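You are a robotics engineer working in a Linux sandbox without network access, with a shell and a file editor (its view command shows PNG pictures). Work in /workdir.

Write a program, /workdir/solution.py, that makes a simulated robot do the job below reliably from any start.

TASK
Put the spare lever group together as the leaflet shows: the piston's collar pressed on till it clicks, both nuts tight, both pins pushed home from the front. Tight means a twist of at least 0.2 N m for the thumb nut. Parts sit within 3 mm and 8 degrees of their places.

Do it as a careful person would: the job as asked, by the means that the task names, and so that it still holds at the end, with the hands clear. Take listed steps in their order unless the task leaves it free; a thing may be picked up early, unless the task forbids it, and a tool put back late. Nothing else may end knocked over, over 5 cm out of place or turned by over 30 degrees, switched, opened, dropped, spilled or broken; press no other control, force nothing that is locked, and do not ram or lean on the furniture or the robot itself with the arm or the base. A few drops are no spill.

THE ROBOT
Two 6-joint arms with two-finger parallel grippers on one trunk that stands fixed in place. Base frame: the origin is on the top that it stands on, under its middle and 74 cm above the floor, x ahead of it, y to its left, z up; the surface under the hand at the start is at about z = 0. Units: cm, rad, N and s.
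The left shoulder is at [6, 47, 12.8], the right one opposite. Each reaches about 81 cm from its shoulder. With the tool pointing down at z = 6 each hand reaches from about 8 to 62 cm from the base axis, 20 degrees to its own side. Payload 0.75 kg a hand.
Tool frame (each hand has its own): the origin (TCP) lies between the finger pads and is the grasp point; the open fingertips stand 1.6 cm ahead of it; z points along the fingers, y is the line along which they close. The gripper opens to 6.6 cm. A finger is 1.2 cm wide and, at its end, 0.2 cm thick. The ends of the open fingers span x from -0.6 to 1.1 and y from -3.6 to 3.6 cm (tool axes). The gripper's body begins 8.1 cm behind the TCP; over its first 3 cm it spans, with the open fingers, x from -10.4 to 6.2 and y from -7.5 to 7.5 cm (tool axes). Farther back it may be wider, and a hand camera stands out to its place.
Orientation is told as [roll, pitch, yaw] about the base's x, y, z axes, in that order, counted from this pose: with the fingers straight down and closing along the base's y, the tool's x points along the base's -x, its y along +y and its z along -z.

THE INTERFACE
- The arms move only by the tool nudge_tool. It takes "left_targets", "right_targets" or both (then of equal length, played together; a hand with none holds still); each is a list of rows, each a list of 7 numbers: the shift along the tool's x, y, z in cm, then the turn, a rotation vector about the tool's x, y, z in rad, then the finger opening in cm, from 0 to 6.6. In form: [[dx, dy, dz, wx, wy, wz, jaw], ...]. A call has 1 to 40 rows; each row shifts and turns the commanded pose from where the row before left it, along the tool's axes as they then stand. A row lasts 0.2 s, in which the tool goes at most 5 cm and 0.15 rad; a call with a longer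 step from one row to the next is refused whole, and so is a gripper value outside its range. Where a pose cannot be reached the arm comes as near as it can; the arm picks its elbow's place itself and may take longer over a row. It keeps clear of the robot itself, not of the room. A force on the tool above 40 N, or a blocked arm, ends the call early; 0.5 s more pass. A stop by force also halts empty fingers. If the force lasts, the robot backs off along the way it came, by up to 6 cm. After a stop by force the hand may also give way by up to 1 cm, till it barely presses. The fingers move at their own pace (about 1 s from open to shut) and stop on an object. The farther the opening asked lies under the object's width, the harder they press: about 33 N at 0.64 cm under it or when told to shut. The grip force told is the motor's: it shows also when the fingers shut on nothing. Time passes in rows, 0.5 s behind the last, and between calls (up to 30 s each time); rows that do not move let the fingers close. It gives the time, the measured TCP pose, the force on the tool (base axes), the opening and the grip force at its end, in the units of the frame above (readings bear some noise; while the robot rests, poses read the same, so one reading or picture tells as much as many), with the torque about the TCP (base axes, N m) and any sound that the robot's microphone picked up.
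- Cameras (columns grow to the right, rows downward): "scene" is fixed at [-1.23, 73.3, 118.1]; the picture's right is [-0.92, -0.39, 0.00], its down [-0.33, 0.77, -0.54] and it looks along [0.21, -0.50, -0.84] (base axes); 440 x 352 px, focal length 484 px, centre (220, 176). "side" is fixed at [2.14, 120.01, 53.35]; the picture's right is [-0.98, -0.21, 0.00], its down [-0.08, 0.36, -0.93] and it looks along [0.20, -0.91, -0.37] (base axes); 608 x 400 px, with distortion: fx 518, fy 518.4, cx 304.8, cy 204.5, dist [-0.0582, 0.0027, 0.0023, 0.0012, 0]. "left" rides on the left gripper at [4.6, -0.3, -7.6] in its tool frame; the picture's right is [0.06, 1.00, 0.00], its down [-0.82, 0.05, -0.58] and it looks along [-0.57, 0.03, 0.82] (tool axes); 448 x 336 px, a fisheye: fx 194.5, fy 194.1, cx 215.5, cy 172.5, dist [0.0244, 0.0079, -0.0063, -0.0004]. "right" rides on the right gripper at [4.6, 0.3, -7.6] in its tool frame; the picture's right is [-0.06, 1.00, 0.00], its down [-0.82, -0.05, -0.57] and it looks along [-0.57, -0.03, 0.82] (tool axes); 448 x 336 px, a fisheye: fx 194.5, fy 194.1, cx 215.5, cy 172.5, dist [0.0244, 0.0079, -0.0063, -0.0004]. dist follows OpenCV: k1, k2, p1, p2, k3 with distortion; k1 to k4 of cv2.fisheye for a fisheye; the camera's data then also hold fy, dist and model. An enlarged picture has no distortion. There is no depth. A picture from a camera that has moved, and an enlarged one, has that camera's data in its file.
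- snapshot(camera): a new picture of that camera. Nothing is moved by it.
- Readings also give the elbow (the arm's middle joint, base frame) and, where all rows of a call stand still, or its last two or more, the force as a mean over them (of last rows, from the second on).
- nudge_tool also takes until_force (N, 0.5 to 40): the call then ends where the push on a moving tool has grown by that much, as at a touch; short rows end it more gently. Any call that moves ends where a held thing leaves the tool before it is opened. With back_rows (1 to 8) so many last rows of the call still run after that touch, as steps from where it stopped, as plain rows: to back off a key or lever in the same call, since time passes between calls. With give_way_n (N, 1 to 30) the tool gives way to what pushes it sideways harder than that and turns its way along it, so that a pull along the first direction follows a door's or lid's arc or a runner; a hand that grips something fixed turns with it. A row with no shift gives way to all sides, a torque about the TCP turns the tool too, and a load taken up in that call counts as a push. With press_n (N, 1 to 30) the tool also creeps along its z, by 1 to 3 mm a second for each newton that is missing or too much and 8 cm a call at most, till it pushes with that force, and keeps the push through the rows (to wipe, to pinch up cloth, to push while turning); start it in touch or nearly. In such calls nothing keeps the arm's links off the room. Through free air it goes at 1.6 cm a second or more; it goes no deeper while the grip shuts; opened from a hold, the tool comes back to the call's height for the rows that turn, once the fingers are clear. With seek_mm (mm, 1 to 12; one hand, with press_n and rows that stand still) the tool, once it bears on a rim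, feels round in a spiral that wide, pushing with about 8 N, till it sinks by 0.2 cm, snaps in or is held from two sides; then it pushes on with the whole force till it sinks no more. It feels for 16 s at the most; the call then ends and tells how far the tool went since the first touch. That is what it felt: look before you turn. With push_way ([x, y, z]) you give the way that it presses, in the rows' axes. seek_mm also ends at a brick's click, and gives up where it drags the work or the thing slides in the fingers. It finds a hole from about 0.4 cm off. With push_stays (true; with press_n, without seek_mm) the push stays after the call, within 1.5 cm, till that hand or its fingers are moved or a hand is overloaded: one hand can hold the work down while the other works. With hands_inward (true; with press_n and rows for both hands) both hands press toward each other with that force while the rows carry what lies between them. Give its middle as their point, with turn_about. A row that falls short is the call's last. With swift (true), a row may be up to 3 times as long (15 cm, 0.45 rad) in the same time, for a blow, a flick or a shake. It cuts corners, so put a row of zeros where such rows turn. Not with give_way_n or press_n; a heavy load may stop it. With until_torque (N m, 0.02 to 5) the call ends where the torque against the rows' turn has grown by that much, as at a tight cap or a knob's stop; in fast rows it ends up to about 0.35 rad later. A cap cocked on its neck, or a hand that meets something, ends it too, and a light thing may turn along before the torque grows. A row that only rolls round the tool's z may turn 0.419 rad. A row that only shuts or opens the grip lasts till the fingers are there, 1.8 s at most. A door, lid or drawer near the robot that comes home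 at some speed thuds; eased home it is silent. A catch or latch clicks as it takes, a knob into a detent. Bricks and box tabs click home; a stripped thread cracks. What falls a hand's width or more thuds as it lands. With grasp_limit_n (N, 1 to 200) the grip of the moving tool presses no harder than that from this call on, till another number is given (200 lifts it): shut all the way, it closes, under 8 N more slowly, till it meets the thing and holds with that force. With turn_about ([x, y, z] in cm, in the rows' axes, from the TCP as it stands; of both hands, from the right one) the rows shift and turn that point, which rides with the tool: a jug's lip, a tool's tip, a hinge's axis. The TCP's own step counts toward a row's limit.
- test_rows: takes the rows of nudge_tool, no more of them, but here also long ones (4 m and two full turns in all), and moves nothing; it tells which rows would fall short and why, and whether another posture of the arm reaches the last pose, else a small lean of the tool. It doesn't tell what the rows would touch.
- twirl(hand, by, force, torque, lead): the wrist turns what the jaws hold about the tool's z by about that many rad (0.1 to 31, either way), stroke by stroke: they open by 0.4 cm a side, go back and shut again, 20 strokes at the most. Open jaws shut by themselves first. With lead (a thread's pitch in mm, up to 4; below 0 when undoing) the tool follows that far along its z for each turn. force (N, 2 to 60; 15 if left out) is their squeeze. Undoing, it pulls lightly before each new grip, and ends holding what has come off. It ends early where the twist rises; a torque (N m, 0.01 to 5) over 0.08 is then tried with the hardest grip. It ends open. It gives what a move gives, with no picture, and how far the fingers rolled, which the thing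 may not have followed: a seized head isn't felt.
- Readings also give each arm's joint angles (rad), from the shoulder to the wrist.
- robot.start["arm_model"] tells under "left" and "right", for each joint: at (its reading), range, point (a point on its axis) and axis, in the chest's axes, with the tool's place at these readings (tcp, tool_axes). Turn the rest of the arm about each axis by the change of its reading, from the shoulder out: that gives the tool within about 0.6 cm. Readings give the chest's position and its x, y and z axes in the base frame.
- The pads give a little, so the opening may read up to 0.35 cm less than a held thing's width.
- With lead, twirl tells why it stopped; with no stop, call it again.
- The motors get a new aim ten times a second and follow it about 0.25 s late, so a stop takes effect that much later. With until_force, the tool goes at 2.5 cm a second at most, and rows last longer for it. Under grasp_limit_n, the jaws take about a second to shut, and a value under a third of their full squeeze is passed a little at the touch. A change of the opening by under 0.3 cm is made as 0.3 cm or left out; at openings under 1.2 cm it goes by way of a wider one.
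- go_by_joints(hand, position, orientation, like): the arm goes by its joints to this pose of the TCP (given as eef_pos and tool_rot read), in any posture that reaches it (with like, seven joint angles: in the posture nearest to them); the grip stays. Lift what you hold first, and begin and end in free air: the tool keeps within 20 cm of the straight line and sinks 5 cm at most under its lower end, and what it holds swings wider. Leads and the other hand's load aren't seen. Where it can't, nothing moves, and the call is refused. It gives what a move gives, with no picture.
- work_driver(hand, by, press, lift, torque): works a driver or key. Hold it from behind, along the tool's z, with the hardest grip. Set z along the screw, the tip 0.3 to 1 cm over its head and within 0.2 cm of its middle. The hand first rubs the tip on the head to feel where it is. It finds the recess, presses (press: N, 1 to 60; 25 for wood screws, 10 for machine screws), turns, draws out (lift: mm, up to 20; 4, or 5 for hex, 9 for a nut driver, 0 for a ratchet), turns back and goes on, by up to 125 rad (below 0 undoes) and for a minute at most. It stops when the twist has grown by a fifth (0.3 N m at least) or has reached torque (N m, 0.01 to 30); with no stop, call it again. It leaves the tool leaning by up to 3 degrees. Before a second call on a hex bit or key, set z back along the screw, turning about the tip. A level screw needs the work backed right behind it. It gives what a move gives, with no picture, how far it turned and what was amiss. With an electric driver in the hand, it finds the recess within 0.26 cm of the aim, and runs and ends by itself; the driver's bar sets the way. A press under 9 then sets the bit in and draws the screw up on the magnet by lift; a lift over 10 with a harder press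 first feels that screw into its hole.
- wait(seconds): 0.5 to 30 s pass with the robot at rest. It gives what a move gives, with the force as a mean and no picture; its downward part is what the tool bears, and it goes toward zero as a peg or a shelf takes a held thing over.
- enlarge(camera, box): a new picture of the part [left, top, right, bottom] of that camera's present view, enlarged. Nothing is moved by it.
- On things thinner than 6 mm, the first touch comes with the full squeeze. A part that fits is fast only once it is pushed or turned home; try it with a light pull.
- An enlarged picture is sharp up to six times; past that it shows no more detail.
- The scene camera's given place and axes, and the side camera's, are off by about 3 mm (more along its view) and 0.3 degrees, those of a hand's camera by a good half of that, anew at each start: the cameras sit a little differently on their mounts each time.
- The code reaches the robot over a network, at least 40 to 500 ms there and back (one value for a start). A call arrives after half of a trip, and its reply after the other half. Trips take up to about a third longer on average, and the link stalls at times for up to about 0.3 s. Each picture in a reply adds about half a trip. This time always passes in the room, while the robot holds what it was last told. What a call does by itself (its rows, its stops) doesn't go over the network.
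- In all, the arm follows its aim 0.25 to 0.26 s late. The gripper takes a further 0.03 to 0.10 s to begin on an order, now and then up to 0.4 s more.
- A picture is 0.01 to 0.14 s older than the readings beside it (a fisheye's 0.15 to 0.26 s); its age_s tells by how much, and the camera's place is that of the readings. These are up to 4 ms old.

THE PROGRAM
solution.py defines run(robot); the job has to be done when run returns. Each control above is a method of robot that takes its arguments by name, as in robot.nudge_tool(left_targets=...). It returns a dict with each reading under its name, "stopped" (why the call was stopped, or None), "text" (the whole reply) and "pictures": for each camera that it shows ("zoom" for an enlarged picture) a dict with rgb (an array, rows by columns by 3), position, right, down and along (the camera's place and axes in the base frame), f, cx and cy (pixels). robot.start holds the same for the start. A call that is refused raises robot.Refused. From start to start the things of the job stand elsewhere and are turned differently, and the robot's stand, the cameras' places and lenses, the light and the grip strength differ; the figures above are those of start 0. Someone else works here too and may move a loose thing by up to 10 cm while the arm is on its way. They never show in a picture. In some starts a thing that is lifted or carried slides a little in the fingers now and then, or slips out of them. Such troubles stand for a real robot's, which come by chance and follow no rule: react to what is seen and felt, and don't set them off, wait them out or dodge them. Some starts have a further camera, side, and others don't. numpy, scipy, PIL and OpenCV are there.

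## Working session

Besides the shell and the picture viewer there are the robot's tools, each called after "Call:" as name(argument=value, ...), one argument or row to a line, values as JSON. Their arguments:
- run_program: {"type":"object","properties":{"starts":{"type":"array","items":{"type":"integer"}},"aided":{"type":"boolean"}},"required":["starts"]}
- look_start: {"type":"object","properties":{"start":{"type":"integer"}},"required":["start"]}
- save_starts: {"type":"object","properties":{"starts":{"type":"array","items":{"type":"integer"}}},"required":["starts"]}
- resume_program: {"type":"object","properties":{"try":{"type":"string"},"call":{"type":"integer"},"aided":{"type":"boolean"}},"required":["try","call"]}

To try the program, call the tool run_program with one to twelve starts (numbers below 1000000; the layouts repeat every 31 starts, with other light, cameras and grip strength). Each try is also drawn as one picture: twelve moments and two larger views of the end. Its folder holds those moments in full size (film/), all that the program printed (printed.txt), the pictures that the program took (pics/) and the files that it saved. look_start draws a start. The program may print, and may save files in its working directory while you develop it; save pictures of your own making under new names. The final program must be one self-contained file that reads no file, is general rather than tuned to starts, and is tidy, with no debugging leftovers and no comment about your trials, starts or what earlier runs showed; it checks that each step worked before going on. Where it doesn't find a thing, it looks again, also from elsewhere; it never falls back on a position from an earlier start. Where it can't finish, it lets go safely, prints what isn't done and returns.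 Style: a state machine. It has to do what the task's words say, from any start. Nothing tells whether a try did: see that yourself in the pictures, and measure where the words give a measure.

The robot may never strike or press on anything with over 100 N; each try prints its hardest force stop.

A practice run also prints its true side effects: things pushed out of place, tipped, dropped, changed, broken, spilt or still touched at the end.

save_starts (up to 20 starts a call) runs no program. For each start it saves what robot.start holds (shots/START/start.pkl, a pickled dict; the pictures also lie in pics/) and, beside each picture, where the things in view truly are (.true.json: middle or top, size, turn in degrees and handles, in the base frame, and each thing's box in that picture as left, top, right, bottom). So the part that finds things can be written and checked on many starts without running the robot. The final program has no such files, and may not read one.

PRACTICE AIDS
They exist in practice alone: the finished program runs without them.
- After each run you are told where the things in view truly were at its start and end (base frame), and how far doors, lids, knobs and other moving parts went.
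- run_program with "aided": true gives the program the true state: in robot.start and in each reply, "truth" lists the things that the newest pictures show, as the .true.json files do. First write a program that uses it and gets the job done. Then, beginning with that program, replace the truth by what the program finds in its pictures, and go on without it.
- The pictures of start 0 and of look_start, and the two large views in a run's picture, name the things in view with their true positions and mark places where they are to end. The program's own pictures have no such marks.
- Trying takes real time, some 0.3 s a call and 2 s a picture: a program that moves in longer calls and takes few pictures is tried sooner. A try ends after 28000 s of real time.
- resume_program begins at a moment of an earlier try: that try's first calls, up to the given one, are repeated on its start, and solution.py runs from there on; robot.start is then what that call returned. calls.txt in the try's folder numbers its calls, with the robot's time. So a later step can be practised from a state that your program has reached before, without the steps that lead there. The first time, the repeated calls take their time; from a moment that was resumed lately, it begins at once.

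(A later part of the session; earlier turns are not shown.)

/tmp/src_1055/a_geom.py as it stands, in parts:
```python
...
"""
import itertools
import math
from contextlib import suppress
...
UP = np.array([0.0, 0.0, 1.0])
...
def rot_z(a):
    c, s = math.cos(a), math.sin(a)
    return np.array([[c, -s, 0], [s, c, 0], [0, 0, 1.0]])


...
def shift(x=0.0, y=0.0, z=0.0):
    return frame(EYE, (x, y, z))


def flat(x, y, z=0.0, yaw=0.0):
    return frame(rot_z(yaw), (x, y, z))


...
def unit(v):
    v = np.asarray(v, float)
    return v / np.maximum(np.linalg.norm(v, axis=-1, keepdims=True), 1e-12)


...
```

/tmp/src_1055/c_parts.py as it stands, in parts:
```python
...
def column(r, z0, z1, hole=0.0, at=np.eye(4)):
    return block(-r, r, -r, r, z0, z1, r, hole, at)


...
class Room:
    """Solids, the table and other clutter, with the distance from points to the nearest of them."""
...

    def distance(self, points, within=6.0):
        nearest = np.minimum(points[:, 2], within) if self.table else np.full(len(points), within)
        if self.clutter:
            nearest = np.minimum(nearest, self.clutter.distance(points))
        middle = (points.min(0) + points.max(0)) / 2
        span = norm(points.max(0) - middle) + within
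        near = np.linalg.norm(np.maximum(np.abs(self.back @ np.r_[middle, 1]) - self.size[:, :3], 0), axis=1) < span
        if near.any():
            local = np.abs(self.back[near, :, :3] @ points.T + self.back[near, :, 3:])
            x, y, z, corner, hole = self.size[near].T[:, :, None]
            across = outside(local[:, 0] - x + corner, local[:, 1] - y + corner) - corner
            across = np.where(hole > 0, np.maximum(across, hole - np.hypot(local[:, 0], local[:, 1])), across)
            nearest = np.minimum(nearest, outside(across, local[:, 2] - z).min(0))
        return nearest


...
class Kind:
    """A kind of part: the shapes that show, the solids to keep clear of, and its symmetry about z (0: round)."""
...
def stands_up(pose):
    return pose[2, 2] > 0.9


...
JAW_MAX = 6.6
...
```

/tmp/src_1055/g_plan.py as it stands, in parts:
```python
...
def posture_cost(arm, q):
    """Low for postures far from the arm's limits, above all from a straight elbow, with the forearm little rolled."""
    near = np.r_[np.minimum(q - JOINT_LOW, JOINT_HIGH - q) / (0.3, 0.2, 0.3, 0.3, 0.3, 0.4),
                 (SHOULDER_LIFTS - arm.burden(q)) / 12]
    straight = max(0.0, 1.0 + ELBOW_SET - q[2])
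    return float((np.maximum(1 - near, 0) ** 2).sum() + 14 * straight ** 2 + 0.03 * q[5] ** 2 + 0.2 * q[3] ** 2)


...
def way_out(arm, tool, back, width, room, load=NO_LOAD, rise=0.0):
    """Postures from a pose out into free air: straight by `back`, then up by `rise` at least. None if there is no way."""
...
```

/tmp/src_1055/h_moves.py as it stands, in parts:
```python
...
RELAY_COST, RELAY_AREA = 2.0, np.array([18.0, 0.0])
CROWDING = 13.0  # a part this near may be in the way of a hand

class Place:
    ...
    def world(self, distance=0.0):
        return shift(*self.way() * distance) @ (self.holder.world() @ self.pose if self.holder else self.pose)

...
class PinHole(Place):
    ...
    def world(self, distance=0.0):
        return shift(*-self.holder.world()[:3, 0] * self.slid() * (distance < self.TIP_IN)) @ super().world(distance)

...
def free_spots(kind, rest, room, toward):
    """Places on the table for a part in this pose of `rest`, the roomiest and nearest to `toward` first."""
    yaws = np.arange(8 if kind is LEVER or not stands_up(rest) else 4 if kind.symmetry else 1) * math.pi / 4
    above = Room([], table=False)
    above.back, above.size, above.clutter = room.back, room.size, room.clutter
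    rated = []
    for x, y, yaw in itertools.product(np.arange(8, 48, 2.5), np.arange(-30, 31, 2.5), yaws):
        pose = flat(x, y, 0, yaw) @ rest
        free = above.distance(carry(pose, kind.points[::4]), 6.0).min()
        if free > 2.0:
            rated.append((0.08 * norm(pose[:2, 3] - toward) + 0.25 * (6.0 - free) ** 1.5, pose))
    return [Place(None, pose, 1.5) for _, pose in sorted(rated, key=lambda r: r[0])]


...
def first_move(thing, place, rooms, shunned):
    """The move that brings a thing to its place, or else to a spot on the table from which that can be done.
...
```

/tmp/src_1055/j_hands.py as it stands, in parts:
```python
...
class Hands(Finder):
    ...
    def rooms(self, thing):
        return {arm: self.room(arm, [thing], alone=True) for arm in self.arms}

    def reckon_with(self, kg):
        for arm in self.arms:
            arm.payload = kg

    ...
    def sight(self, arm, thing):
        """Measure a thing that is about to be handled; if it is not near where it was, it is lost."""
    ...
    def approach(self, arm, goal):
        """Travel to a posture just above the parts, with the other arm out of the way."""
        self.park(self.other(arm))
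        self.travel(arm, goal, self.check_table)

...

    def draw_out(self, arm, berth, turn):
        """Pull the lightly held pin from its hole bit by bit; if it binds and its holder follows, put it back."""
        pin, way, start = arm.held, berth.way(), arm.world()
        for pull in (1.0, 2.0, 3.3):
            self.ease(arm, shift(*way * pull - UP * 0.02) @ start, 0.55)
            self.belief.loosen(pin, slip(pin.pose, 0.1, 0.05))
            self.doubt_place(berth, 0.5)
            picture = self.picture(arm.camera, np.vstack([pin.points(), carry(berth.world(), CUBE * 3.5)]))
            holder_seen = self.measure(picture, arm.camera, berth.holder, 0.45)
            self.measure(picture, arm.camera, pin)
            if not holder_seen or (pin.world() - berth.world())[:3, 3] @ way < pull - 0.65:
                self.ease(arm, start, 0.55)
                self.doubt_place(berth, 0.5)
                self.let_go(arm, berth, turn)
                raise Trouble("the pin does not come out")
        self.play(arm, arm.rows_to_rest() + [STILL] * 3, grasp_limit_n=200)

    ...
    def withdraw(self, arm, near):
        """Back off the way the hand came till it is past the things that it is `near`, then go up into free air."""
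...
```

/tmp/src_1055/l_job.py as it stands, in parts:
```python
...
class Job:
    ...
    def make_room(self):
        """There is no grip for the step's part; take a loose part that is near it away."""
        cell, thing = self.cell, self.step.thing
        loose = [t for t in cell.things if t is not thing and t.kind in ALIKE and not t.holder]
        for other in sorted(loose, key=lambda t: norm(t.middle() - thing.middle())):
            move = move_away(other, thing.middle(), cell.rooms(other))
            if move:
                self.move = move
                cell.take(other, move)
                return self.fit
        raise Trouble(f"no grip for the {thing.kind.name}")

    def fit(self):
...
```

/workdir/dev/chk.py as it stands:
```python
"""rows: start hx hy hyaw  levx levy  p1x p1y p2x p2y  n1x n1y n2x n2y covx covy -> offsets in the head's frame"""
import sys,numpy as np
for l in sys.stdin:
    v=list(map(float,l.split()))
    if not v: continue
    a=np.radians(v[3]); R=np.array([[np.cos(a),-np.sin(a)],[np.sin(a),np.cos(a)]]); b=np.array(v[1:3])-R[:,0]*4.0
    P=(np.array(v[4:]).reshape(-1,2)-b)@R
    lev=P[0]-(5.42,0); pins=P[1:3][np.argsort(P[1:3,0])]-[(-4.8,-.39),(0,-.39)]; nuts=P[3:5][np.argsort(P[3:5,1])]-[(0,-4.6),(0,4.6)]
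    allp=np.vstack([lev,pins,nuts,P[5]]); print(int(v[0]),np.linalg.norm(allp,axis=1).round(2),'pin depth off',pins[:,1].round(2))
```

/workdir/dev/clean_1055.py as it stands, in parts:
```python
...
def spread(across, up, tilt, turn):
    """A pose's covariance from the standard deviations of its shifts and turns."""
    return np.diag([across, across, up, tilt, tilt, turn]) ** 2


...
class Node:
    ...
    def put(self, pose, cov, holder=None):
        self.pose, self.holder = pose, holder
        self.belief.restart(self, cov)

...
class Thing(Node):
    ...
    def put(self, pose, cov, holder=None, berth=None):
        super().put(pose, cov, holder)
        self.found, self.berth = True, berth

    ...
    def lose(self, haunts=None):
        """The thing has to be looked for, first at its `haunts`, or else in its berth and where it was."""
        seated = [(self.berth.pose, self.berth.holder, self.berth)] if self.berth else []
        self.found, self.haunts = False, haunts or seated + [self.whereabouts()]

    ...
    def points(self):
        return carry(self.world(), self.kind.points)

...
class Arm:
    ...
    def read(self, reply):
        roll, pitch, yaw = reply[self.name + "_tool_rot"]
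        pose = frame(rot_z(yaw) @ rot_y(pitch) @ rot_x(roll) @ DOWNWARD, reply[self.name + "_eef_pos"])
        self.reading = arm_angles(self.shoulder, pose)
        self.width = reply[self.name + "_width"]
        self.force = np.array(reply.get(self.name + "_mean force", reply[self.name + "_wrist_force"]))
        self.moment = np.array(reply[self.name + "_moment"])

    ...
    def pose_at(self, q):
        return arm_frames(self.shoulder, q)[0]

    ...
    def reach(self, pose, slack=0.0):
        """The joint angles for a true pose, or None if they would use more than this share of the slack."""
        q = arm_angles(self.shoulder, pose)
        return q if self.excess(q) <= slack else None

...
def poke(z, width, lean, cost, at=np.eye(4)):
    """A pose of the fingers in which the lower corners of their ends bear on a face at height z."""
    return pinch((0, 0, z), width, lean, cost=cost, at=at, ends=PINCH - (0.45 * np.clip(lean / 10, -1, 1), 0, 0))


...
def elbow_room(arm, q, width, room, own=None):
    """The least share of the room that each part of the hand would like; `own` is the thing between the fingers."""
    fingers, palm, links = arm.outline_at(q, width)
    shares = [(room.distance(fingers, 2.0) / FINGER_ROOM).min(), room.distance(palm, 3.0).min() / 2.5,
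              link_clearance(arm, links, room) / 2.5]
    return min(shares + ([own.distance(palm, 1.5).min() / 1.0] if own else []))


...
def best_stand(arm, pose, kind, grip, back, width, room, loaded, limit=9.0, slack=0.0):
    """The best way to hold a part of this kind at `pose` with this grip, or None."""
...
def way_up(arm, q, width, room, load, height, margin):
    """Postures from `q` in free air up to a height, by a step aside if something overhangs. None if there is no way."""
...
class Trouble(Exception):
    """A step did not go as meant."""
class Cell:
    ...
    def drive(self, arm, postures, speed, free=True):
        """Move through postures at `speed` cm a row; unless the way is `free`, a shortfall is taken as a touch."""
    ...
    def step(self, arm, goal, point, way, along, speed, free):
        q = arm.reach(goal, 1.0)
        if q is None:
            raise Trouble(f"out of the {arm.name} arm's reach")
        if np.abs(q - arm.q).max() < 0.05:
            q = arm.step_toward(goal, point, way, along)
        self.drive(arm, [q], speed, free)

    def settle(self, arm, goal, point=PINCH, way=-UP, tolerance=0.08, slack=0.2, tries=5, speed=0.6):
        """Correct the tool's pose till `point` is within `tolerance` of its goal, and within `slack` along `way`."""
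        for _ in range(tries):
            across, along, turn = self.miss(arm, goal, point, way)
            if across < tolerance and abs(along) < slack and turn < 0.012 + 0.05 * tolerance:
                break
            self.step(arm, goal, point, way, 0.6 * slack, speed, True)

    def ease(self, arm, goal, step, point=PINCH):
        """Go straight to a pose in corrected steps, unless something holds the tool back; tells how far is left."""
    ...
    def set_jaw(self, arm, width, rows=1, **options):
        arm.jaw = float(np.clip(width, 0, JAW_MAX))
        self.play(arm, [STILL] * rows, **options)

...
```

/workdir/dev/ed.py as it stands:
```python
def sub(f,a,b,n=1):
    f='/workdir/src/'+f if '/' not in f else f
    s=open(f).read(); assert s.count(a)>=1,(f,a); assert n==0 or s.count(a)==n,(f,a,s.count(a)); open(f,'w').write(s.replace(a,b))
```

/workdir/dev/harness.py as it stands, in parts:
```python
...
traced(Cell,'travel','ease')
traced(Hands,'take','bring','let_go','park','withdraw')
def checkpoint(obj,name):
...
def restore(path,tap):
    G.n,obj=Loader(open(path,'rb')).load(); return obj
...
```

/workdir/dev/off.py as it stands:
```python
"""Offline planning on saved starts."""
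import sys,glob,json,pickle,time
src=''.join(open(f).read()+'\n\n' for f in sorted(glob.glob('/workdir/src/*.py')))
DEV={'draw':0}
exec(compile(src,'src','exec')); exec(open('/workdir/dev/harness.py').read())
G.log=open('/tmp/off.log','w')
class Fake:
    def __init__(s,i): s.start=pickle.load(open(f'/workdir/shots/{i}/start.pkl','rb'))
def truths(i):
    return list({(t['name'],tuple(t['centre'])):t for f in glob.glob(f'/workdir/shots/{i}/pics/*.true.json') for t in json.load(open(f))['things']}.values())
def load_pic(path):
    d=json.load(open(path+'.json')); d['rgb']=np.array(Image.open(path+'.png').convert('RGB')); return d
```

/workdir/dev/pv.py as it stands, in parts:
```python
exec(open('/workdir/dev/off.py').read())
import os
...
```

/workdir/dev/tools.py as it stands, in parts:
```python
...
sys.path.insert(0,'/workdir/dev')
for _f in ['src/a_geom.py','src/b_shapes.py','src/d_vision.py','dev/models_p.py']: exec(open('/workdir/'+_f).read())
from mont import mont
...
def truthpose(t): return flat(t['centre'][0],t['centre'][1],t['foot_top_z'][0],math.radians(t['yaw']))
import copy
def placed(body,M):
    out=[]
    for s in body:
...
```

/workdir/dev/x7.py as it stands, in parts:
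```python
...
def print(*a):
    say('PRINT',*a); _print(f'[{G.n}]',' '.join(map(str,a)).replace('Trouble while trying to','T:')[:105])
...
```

```bash
cd /workdir
cat > /tmp/e2.py <<'E'
exec(open('dev/ed.py').read())
sub('c_parts.py','''    def distance(self, points, within=6.0):
''','''    def without_table(self):
        room = copy.copy(self)
        room.table = False
        return room

    def distance(self, points, within=6.0):
''')
sub('a_geom.py','import itertools\n','import copy\nimport itertools\n')
sub('h_moves.py','''    above = Room([], table=False)
    above.back, above.size, above.clutter = room.back, room.size, room.clutter
    rated = []
''','''    above, rated = room.without_table(), []
''')
sub('h_moves.py','''CROWDING = 13.0''','''SPOT = Kind("spot", [], [column(0.1, 0, 0.1)], 0)  # the fingers can come to it from any side
CROWDING = 13.0''')
open('src/h_moves.py','a').write('''

def ways_into_room(thing, room):
    """The level ways and distances by which a low part can be pushed squarely into more room, the best first."""
    pose, above, rated = thing.world(), room.without_table(), []
    square = unit(min(pose[:3, :3].T, key=lambda axis: abs(axis[2])) * (1, 1, 0))
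    for angle in np.radians(np.arange(0, 360, 30 if stands_up(pose) and not thing.kind.symmetry else 90)):
        way = rot_z(angle) @ square
        free = np.array([above.distance(thing.points() + way * t, 4.0).min() for t in range(11)])
        far = int(np.argmax(free - 0.1 * np.arange(11)))
        if free[far] > free[0] + 1.0 and free[:far].min() > min(free[0], 0.6) - 0.4 and thing.middle()[2] < 4.0:
            rated.append((0.1 * far - free[far], way, far))
    return [option[1:] for option in sorted(rated, key=lambda r: r[0])]


def best_push(thing, rooms, whole_rooms):
    """An arm whose shut fingers can push a part into more room, its way out from behind the part, and the shift; or None."""
    middle = thing.middle()
    for way, far in ways_into_room(thing, next(iter(rooms.values()))):
        behind = shift(*middle + way * (((thing.points() - middle) @ way).min() - 1.3))
        for lean, arm in itertools.product((0, 20, -20, 40, -40), rooms):
            grip = poke(max(-0.2, 0.3 - middle[2]), 0.0, lean, 0.0)
            stand = best_stand(arm, behind, SPOT, grip, 2 * UP, 0.0, whole_rooms[arm], False)
            path = stand and [arm.reach(shift(*way * t) @ arm.pose_at(stand.way[0])) for t in range(far + 2)]
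            if path and all(q is not None and elbow_room(arm, q, 0.0, rooms[arm]) > 0.3 for q in path):
                return arm, stand.way, way * (far + 1)
    return None
''')
sub('j_hands.py','''    def draw_out(self, arm, berth, turn):''','''    def push_clear(self, thing, arm, way_up, push):
        """Push a part on with the shut fingertips, step by step; it then has to be looked for."""
        planned = shift(*-thing.middle()) @ arm.pose_at(way_up[0])

        def tool(offset):
            return shift(*thing.middle() + offset) @ planned

        self.set_jaw(arm, JAW_MAX)
        self.approach(arm, way_up[-1])
        self.sight(arm, thing)
        self.set_jaw(arm, 0.0, rows=3, grasp_limit_n=200)
        self.drive(arm, way_up[:2:-1], 1.0)
        self.settle(arm, tool(2 * UP), tolerance=0.15, slack=0.4)
        arm.lane = UP
        if self.ease(arm, tool(0.0), 1.0) > 0.4:
            raise Trouble(f"the fingers met something behind the {thing.kind.name}")
        for _ in range(8):
            left = self.ease(arm, tool(push), 1.2)
            if left < 0.5:
                break
        thing.put(shift(*push - unit(push) * (left + 1.0)) @ thing.world(), spread(1.0, 0.05, 0.01, 0.2))
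        self.withdraw(arm, [thing])
        thing.may_have_fallen = True
        thing.lose()

    def draw_out(self, arm, berth, turn):''')
sub('l_job.py','''        """There is no grip for the step's part; take a loose part that is near it away."""''','''        """There is no grip for the step's part; take a loose part that is near it away, or push it into more room."""''')
sub('l_job.py','''        raise Trouble(f"no grip for the {thing.kind.name}")
''','''        push = not thing.holder and best_push(thing, cell.rooms(thing), cell.rooms(None))
        if not push:
            raise Trouble(f"no grip for the {thing.kind.name}")
        cell.push_clear(thing, *push)
        self.step.relays += 1
        return self.choose
''')
E
python3 /tmp/e2.py; cat dev/x7.py dev/x14.py dev/x13.py dev/x12.py; cat dev/build.py; sed -n 310,400p runs/096_start1042/calls.txt | awk '{printf "%s:%s:%s ", $1,$2,substr($4,1,3)}'
```

```text
_print=print
def print(*a):
    say('PRINT',*a); _print(f'[{G.n}]',' '.join(map(str,a)).replace('Trouble while trying to','T:')[:105])
def state_traced(name):
    f=getattr(Job,name)
    @functools.wraps(f)
    def g(self):
        if name=='choose' and DEV.get('ck',1):
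            k=sum(s.done for s in self.steps)
            if k!=getattr(G,'k',-1) and not self.cell.missing():
                G.k=k; self.state=self.choose; checkpoint(self,f'{k:02d}')
                if k>=DEV.get('stop',99): return None
        if name!='choose': say('STATE',name,'|',self.step.text,f'| real {time.time()-G.t0:.0f} cpu {time.process_time():.0f}')
        try: r=f(self)
        except Exception as e_:
            if not isinstance(e_,Trouble): say('BUG',traceback.format_exc()); _print('BUG',repr(e_))
            say('TRACE',' < '.join(f.name for f in traceback.extract_tb(sys.exc_info()[2])[::-1] if f.name not in('g','wrapped','w')))
            G.nt=getattr(G,'nt',0)+1
            if G.nt<5: checkpoint(self,f't{G.n}')
            raise
        if name in('fetch','make_room') and r==self.fit: say('PLAN',self.move.arm.name,f'cost {self.move.cost:.2f} grip {self.move.grip.cost:.2f}','home' if self.move.place is self.step.place else 'RELAY')
        return r
    setattr(Job,name,g)
for n in ('survey','draw_closer','choose','search','fetch','make_room','fit','check','fasten','recover','give_up','finish'): state_traced(n)
TRIES_A_STEP=DEV.get('tries',TRIES_A_STEP)
def run(robot):
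    tap=Tap(robot)
    try:
        if DEV.get('from_'):
            job=restore(DEV['from_'],tap); job.cell.robot=tap; G.last=robot.start; G.k=sum(s.done for s in job.steps)
            for s_ in job.steps: s_.__dict__.setdefault('relays',0)
            job.surveyed=True
            for t_ in job.cell.things: t_.__dict__.setdefault('refuted',[])
            for s_ in job.steps:
                if s_.thing.kind is PIN and s_.place and not isinstance(s_.place,PinHole): s_.place.__class__=PinHole; s_.place.slides=s_.place.pose[0,3]<-1
            if DEV.get('hook'): exec(DEV['hook'])
            if 'ck_t' in DEV['from_']: job.step.troubles+=1; job.state=job.recover
        else: job=Job(tap)
        job.run()
    except Exception:
        say(traceback.format_exc()); _print(traceback.format_exc()[-600:])
    finish()
# resume a clean try with a checkpoint of a dev try on the same start; the step's part has fallen
def fell(job,robot):
    for a in job.cell.arms: a.read(robot.start); a.jaw=a.width; a.lose_aim()
    job.step=next(s for s in job.steps if not s.done); t=job.step.thing
    t.taken_from=t.whereabouts(); t.may_have_fallen=True; t.lose([t.taken_from])
DEV['hook']='fell(job,robot)'
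traced(Finder,'spot_perched')
_lk=View.likeliest
def likeliest(self,kind,poses):
    t0=time.process_time(); r=_lk(self,kind,poses)
    say('   likeliest',len(poses),[(p[:3,3].round(1).tolist(),round(math.degrees(tilt_of(p)))) for p in r],f'cpu {time.process_time()-t0:.1f}')
    return r
View.likeliest=likeliest
# resume from whichever of several checkpoints matches robot.start; stop one step later
traced(Finder,'spot_perched')
_lk=View.likeliest
def likeliest(self,kind,poses):
    t0=time.process_time(); r=_lk(self,kind,poses)
    say('   likeliest',len(poses),[(p[:3,3].round(1).tolist(),round(math.degrees(tilt_of(p)))) for p in r],f'cpu {time.process_time()-t0:.1f}')
    return r
View.likeliest=likeliest
_run0=run
def run(robot):
    if DEV.get('among'):
        import glob
        def off(p):
            j=Loader(open(p,'rb')).load()[1]
            return sum(norm(Arm(a.name,robot.start,Belief()).reading-a.reading) if 0 else norm(np.array(robot.start[a.name+'_eef_pos'])-a.pose_at(a.reading)[:3,3]) for a in j.cell.arms)
        ps=['/workdir/runs/%s_start%s/ck_%s.pkl'%tuple(a.split(':')) for a in DEV['among'].split()]
        DEV['from_']=min(ps,key=off); say('FROM',DEV['from_'],off(DEV['from_']))
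        DEV['stop']=sum(s.done for s in Loader(open(DEV['from_'],'rb')).load()[1].steps)+DEV.get('more',1)
    _run0(robot)
# rehearsal on top of x7: the fingers let each part go once or twice on its real way
_attempt=Cell.attempt
G.drops={}; G.rng=None; G.job=None; G.ndrop=0
def attempt(self,arm,rows,**o):
    th=arm.held; job=G.job
    if (th and job and th.kind not in (NUT,PIN) and len(rows)>=12 and not o and G.carrying and job.move.place is job.step.place
            and G.drops.get(id(th),0)<DEV.get('times',1) and th.kind.name in DEV.get('kinds',th.kind.name)):
        G.drops[id(th)]=G.drops.get(id(th),0)+1; G.ndrop+=1
        k=int(G.rng.integers(5,min(len(rows)-2,DEV.get('late',24))))
        jaw=min(6.6,arm.grip_width+0.5)
        rows=[(r+[arm.jaw])[:7] for r in rows[:k-2]]+[r[:6]+[jaw] for r in rows[k-2:k+1]]+[STILL+[0.0]]*6
        _attempt(self,arm,rows); arm.forget_aim(); job.step.troubles-=1; G.nt=0
        say('DROPPED',th.kind.name,k,arm.world()[:3,3]); G.fell=th; G.fell_at=G.n
        return 'DROP'
    return _attempt(self,arm,rows,**o)
Cell.attempt=attempt
G.carrying=False; G.fell=None
_approach=Hands.approach
def approach(self,arm,goal):
    G.carrying=bool(arm.held)
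    try: return _approach(self,arm,goal)
    finally: G.carrying=False
Hands.approach=approach
_search=Job.search
def search(self):
    try: return _search(self)
    finally:
        if G.fell:
            ts=[t for t in truth_list(G.last or {}) if NAMES.get(t['name']) is G.fell.kind]
            say('FELL',G.fell.kind.name,'found' if G.fell.found else 'LOST','calls',G.n-G.fell_at,[(t['centre'],t['tilt'],carry(inv(self.head.world()),t['centre']).round(1).tolist()) for t in ts])
            G.fell=None
Job.search=search
_p=print
def print(*a):
    if 'DROP' in a[0]: say('PRINT',*a)
    else: _p(*a)
_run=Job.run
def job_run(self):
    G.job=self; G.rng=np.random.default_rng(int(abs(self.cell.robot.start['left_eef_pos'][0])*1000)+DEV.get('seed',0))
    self.steps=[s for s in self.steps if s.thing.kind not in (NUT,PIN)]
    _run(self); _print('drops',G.ndrop)
Job.run=job_run
"""python3 dev/build.py [experiment.py] [KEY=value ...]: builds solution.py; with no arguments the clean one."""
import sys,glob
src=''.join(open(f).read().rstrip('\n')+'\n\n\n' for f in sorted(glob.glob('/workdir/src/*.py'))).rstrip('\n')+'\n'
args=sys.argv[1:]
if args:
    opts={a.split('=')[0]:eval(a.split('=',1)[1]) for a in args if '=' in a}
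    src+='\nDEV = '+repr(opts)+'\n'+open('/workdir/dev/harness.py').read()
    for a in args:
        if a.endswith('.py'): src+='\n'+open('/workdir/dev/'+a).read()
open('/workdir/solution.py','w').write(src)
compile(src,'solution.py','exec'); print(len(src.splitlines()),'lines')
310:370.8:nud 311:370.9:enl 312:375.5:nud 313:375.5:sna 314:376.8:nud 315:376.8:enl 316:377.3:enl 317:379.9:enl 318:381.2:nud 319:381.3:enl 320:382.6:nud 321:383.6:nud 322:385.0:nud 323:386.2:nud 324:386.2:enl 325:387.6:nud 326:388.9:nud 327:390.3:nud 328:391.7:nud 329:393.1:nud 330:393.9:nud 331:395.2:nud 332:397.8:nud 333:397.9:enl 334:400.2:nud 335:400.2:sna 336:401.4:nud 337:401.5:enl 338:404.7:nud 339:406.3:nud 340:406.3:enl 341:407.6:nud 342:409.0:nud 343:410.4:nud 344:411.7:nud 345:413.3:nud 346:414.9:nud 347:416.4:nud 348:418.1:nud 349:419.9:nud 350:421.7:nud 351:423.4:nud 352:426.4:nud 353:428.6:nud 354:430.8:nud 355:432.2:nud 356:435.1:nud 357:442.2:nud 358:447.2:nud 359:448.1:nud 360:452.2:nud 361:452.2:sna 362:454.3:nud 363:454.3:enl 364:454.6:enl 365:456.7:nud 366:456.8:enl 367:458.3:nud 368:459.5:nud 369:460.4:nud 370:461.9:nud 371:463.4:nud 372:463.5:enl 373:468.7:nud 374:468.7:sna 375:470.5:nud 376:471.7:nud 377:473.3:nud 378:475.3:nud 379:475.3:sna 380:476.1:sna 381:476.2:enl 382:476.5:enl 383:477.0:enl 384:477.2:enl 385:478.5:enl 386:482.7:nud 387:482.8:sna 388:482.9:enl 389:513.0:sna 390:513.1:enl 391:543.1:sna 392:543.3:enl 393:573.3:sna 394:573.5:enl 395:603.5:sna 396:603.7:enl 397:633.8:sna 398:633.9:enl 399:670.3:nud 400:671.3:nud 
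```

```bash
cd /workdir; python3 dev/build.py x7.py tries=5 stop=7 draw=0
```

```text
3184 lines
```

Call:
run_program(
  starts=[1042],
  aided=true,
)

```text
start 1042: the program ran to its end; ended at 410 s after 328 calls; force stops 0; side effects: none; picture: runs/097_start1042/film.png
truly, at the start (base frame, cm): spare group head middle [32.6, 8.1, 7.9], turned -89.0 degrees; cylinder liner middle [39.1, 29.5, 3.2], turned 66.0 degrees; piston middle [34.9, 39.9, 6.4], turned -82.0 degrees; piston seal middle [21.1, 0.0, 0.4], turned -142.0 degrees; piston seal middle [15.8, 31.0, 0.4], turned 113.0 degrees; spacer ring middle [25.7, 38.6, 0.4], turned -10.0 degrees; cylinder cover middle [26.7, -21.2, 2.3], turned -60.0 degrees; hand lever middle [39.9, -21.2, 3.9], turned -60.0 degrees; cross pin middle [33.9, -28.0, 3.4], turned -60.0 degrees; cross pin middle [36.3, -32.4, 3.4], turned -60.0 degrees; piston collar middle [29.4, 27.4, 0.8], turned -112.0 degrees; thumb nut middle [25.0, -32.5, 1.6], turned -60.0 degrees; thumb nut middle [28.0, -37.7, 1.6], turned -60.0 degrees; parts board middle [32.0, -25.6, 2.4], turned -60.0 degrees; lever group leaflet middle [65.1, 1.7, 13.3], turned -90.0 degrees
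truly, at the end (base frame, cm): spare group head middle [32.6, 8.1, 7.9], turned -89.0 degrees; cylinder liner middle [32.6, 12.1, 6.4], turned 32.0 degrees; piston middle [32.6, 12.1, 9.4], turned 91.0 degrees; piston seal middle [32.6, 12.1, 4.2], turned -140.0 degrees; piston seal middle [32.6, 12.1, 5.8], turned 121.0 degrees; spacer ring middle [32.6, 12.1, 5.0], turned -7.0 degrees; cylinder cover middle [26.7, -21.2, 2.3], turned -60.0 degrees; hand lever middle [39.9, -21.2, 3.9], turned -60.0 degrees; cross pin middle [33.9, -28.0, 3.4], turned -60.0 degrees; cross pin middle [36.3, -32.4, 3.4], turned -60.0 degrees; piston collar middle [32.6, 12.1, 7.1], turned -142.0 degrees; thumb nut middle [25.0, -32.5, 1.6], turned -60.0 degrees; thumb nut middle [28.0, -37.7, 1.6], turned -60.0 degrees; lever group leaflet middle [65.1, 1.7, 13.3], turned -90.0 degrees; parts board middle [32.0, -25.6, 2.4], turned -60.0 degrees; mill crank middle [41.6, 49.2, 16.3], turned -90.0 degrees
[328] Not done: put the cover on; start a thumb nut; run a thumb nut down; start a thumb nut; run a thumb nut d
calls 328 t 410.2 real 291 cpu 38
```

```bash
cd /workdir; cat > /tmp/t3.py <<'E'
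exec(open('/workdir/dev/off.py').read())
job=restore('/workdir/runs/097_start1042/ck_07.pkl',None); cell=job.cell
step=job.steps[7]; th=step.thing
th.put(flat(8.6,-0.8,0,math.radians(160)),spread(.1,.02,.003,.02))
for _ in range(3):
    t0=time.time(); print([(w.round(2),f) for w,f in ways_into_room(th,cell.rooms(th)[cell.arms[0]])])
    p=best_push(th,cell.rooms(th),cell.rooms(None)); print(time.time()-t0)
    if not p: break
    arm,way,push=p; print(arm.name,arm.pose_at(way[0]).round(2),push,len(way))
    th.put(shift(*push-unit(push))@th.world(),spread(.1,.02,.003,.02))
    cell.reckon_with(th.kind.kg)
    t0=time.time(); m=first_move(th,step.place,cell.rooms(th),[]); print('move',m and (m.arm.name,m.cost,m.place is step.place),time.time()-t0)
    cell.reckon_with(0)
    if m: break
E
python3 /tmp/t3.py
```

```text
[(array([ 0.94, -0.34,  0.  ]), 7), (array([0.34, 0.94, 0.  ]), 10)]
0.5078544616699219
```

```bash
cd /workdir; cat > /tmp/e3.py <<'E'
exec(open('dev/ed.py').read())
s=open('src/h_moves.py').read()
s=s[:s.index('def ways_into_room')]
s=s.replace('''SPOT = Kind("spot", [], [column(0.1, 0, 0.1)], 0)  # the fingers can come to it from any side\n''','')
s+='''def ways_into_room(thing, room):
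    """The level ways in which a part can be pushed squarely, each with the room that it gains after every centimetre."""
    pose, above = thing.world(), room.without_table()
    square = unit(min(pose[:3, :3].T, key=lambda axis: abs(axis[2])) * (1, 1, 0))
    for angle in np.radians(np.arange(0, 360, 45 if stands_up(pose) and not thing.kind.symmetry else 90)):
        way = rot_z(angle) @ square
        free = np.array([above.distance(thing.points() + way * t, 4.0).min() for t in range(11)])
        gains = list(itertools.takewhile(lambda gain: gain > -0.7 - max(free[0], 0), free - free[0]))
        if max(gains) > 1.0:
            yield way, gains


def best_push(thing, rooms, whole_rooms):
    """An arm whose shut fingers can push a low part into more room, its way out from behind the part, and the shift."""
    middle, options = thing.middle(), []
    for way, gains in ways_into_room(thing, next(iter(rooms.values()))):
        behind = middle + way * (((thing.points() - middle) @ way).min() - 1.3)
        for arm, lean, azimuth in itertools.product(rooms, (0, 25, -25, 45, -45), np.arange(12) * math.pi / 6):
            tool = flat(*behind, azimuth) @ poke(max(-0.2, 0.3 - middle[2]), 0.0, lean, 0.0).pose
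            postures = (arm.reach(shift(*way * t) @ tool) for t in range(len(gains) + 1))
            path = list(itertools.takewhile(lambda q: q is not None and elbow_room(arm, q, 0.0, rooms[arm]) > 0.3, postures))
            options += [(0.3 * posture_cost(arm, path[0]) + 0.1 * far - gain, arm, tool, way * (far + 1))
                        for far, gain in enumerate(gains[:len(path[1:])]) if gain > 0.8]
    for _, arm, tool, push in sorted(options, key=lambda o: o[0]):
        out = elbow_room(arm, arm.reach(tool), 0.0, whole_rooms[arm]) > 0.3 and way_out(arm, tool, 2 * UP, 0.0, whole_rooms[arm])
        if out:
            return arm, out, push
    return None
'''
open('src/h_moves.py','w').write(s)
sub('l_job.py','push = not thing.holder and best_push','push = not thing.holder and thing.middle()[2] < 4.0 and best_push')
sub('/tmp/t3.py','[(w.round(2),f) for','[(w.round(2),np.round(f,1)) for')
E
python3 /tmp/e3.py; python3 /tmp/t3.py
```

```text
[(array([ 0.94, -0.34,  0.  ]), array([0. , 0. , 0.5, 1.5, 2.5, 3.5, 4.5, 5. , 5. , 5. , 5. ])), (array([0.34, 0.94, 0.  ]), array([0. , 0. , 0. , 0. , 0. , 0. , 0. , 0. , 0.6, 1.2, 2. ]))]
0.1825854778289795
```

```bash
cd /workdir; cat > /tmp/t4.py <<'E'
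exec(open('/workdir/dev/off.py').read())
job=restore('/workdir/runs/097_start1042/ck_07.pkl',None); cell=job.cell
step=job.steps[7]; thing=th=step.thing
th.put(flat(8.6,-0.8,0,math.radians(160)),spread(.1,.02,.003,.02))
rooms=cell.rooms(th); middle=th.middle()
way,gains=list(ways_into_room(th,rooms[cell.arms[0]]))[1]
behind = middle + way * (((thing.points() - middle) @ way).min() - 1.3); print(behind)
for arm, lean, az in itertools.product(rooms, (25,-25, 45, -45), np.arange(12) * math.pi / 6):
    tool = flat(*behind, az) @ poke(max(-0.2, 0.3 - middle[2]), 0.0, lean, 0.0).pose
    qs=[arm.reach(shift(*way * t) @ tool) for t in range(0,12,2)]
    e=[None if q is None else round(elbow_room(arm,q,0,rooms[arm]),1) for q in qs]
    if any(x is not None and x>0 for x in e): print(arm.name,lean,round(math.degrees(az)),e)
E
python3 /tmp/t4.py; grep -rh "out of reach\|itself" runs/*/log.txt | cut -c1-330 | grep -o "out of reach.*\|keeps clear.*" | cut -c1-200 | sed 's/[0-9.]\+/N/g' | sort | uniq -c | sort -rn | head
```

```text
[ 6.17 -7.47  0.5 ]
left 25 0 [np.float64(0.2), np.float64(-0.2), np.float64(-4.3), np.float64(-4.5), np.float64(0.1), np.float64(0.4)]
left 25 30 [np.float64(-1.1), np.float64(-0.9), np.float64(-1.7), np.float64(-3.0), np.float64(-0.1), np.float64(0.3)]
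left 25 60 [np.float64(-2.0), np.float64(-1.9), np.float64(-1.5), np.float64(-1.3), np.float64(-0.7), np.float64(0.3)]
left 25 330 [None, np.float64(-0.3), np.float64(-4.7), np.float64(-4.4), np.float64(-0.1), np.float64(0.3)]
left -45 150 [None, None, None, np.float64(-2.6), np.float64(-0.0), np.float64(0.2)]
left -45 180 [np.float64(0.1), np.float64(-0.1), np.float64(-2.6), np.float64(-2.6), np.float64(0.3), np.float64(0.6)]
left -45 210 [np.float64(-0.2), np.float64(-0.5), np.float64(-0.8), np.float64(-1.6), np.float64(-0.0), np.float64(0.5)]
left -45 240 [np.float64(-1.6), np.float64(-1.3), np.float64(-1.3), np.float64(-1.0), np.float64(-0.2), np.float64(0.2)]
right 25 0 [np.float64(0.2), np.float64(-0.2), np.float64(-4.3), np.float64(-4.5), np.float64(0.1), np.float64(0.4)]
right 25 30 [np.float64(-1.1), np.float64(-0.9), np.float64(-1.7), np.float64(-3.0), np.float64(-0.1), np.float64(0.3)]
right 25 60 [np.float64(-2.0), np.float64(-1.9), np.float64(-1.5), np.float64(-1.3), np.float64(-0.7), np.float64(0.3)]
right 25 300 [np.float64(0.4), np.float64(-0.1), np.float64(-3.9), np.float64(-2.5), np.float64(-0.7), np.float64(-0.6)]
right 25 330 [np.float64(0.3), np.float64(-0.3), np.float64(-4.7), np.float64(-4.4), np.float64(-0.1), np.float64(0.3)]
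right -45 60 [np.float64(0.1), np.float64(-0.8), np.float64(-1.5), np.float64(-1.9), np.float64(-2.2), np.float64(-2.2)]
right -45 120 [np.float64(0.6), np.float64(0.1), np.float64(-2.3), np.float64(-1.3), np.float64(-0.2), np.float64(0.1)]
right -45 150 [np.float64(0.4), np.float64(0.3), np.float64(-2.8), np.float64(-2.6), np.float64(-0.0), np.float64(0.2)]
right -45 180 [np.float64(0.1), np.float64(-0.1), np.float64(-2.6), np.float64(-2.6), np.float64(0.3), np.float64(0.6)]
right -45 210 [np.float64(-0.2), np.float64(-0.5), np.float64(-0.8), np.float64(-1.6), np.float64(-0.0), np.float64(0.5)]
```

```bash
cd /workdir; sed -i "s/^traced(Hands,'take',/traced(Hands,'push_clear','take',/" dev/harness.py; python3 dev/build.py x7.py x12.py tries=5 times=1 draw=0
```

```text
3229 lines
```

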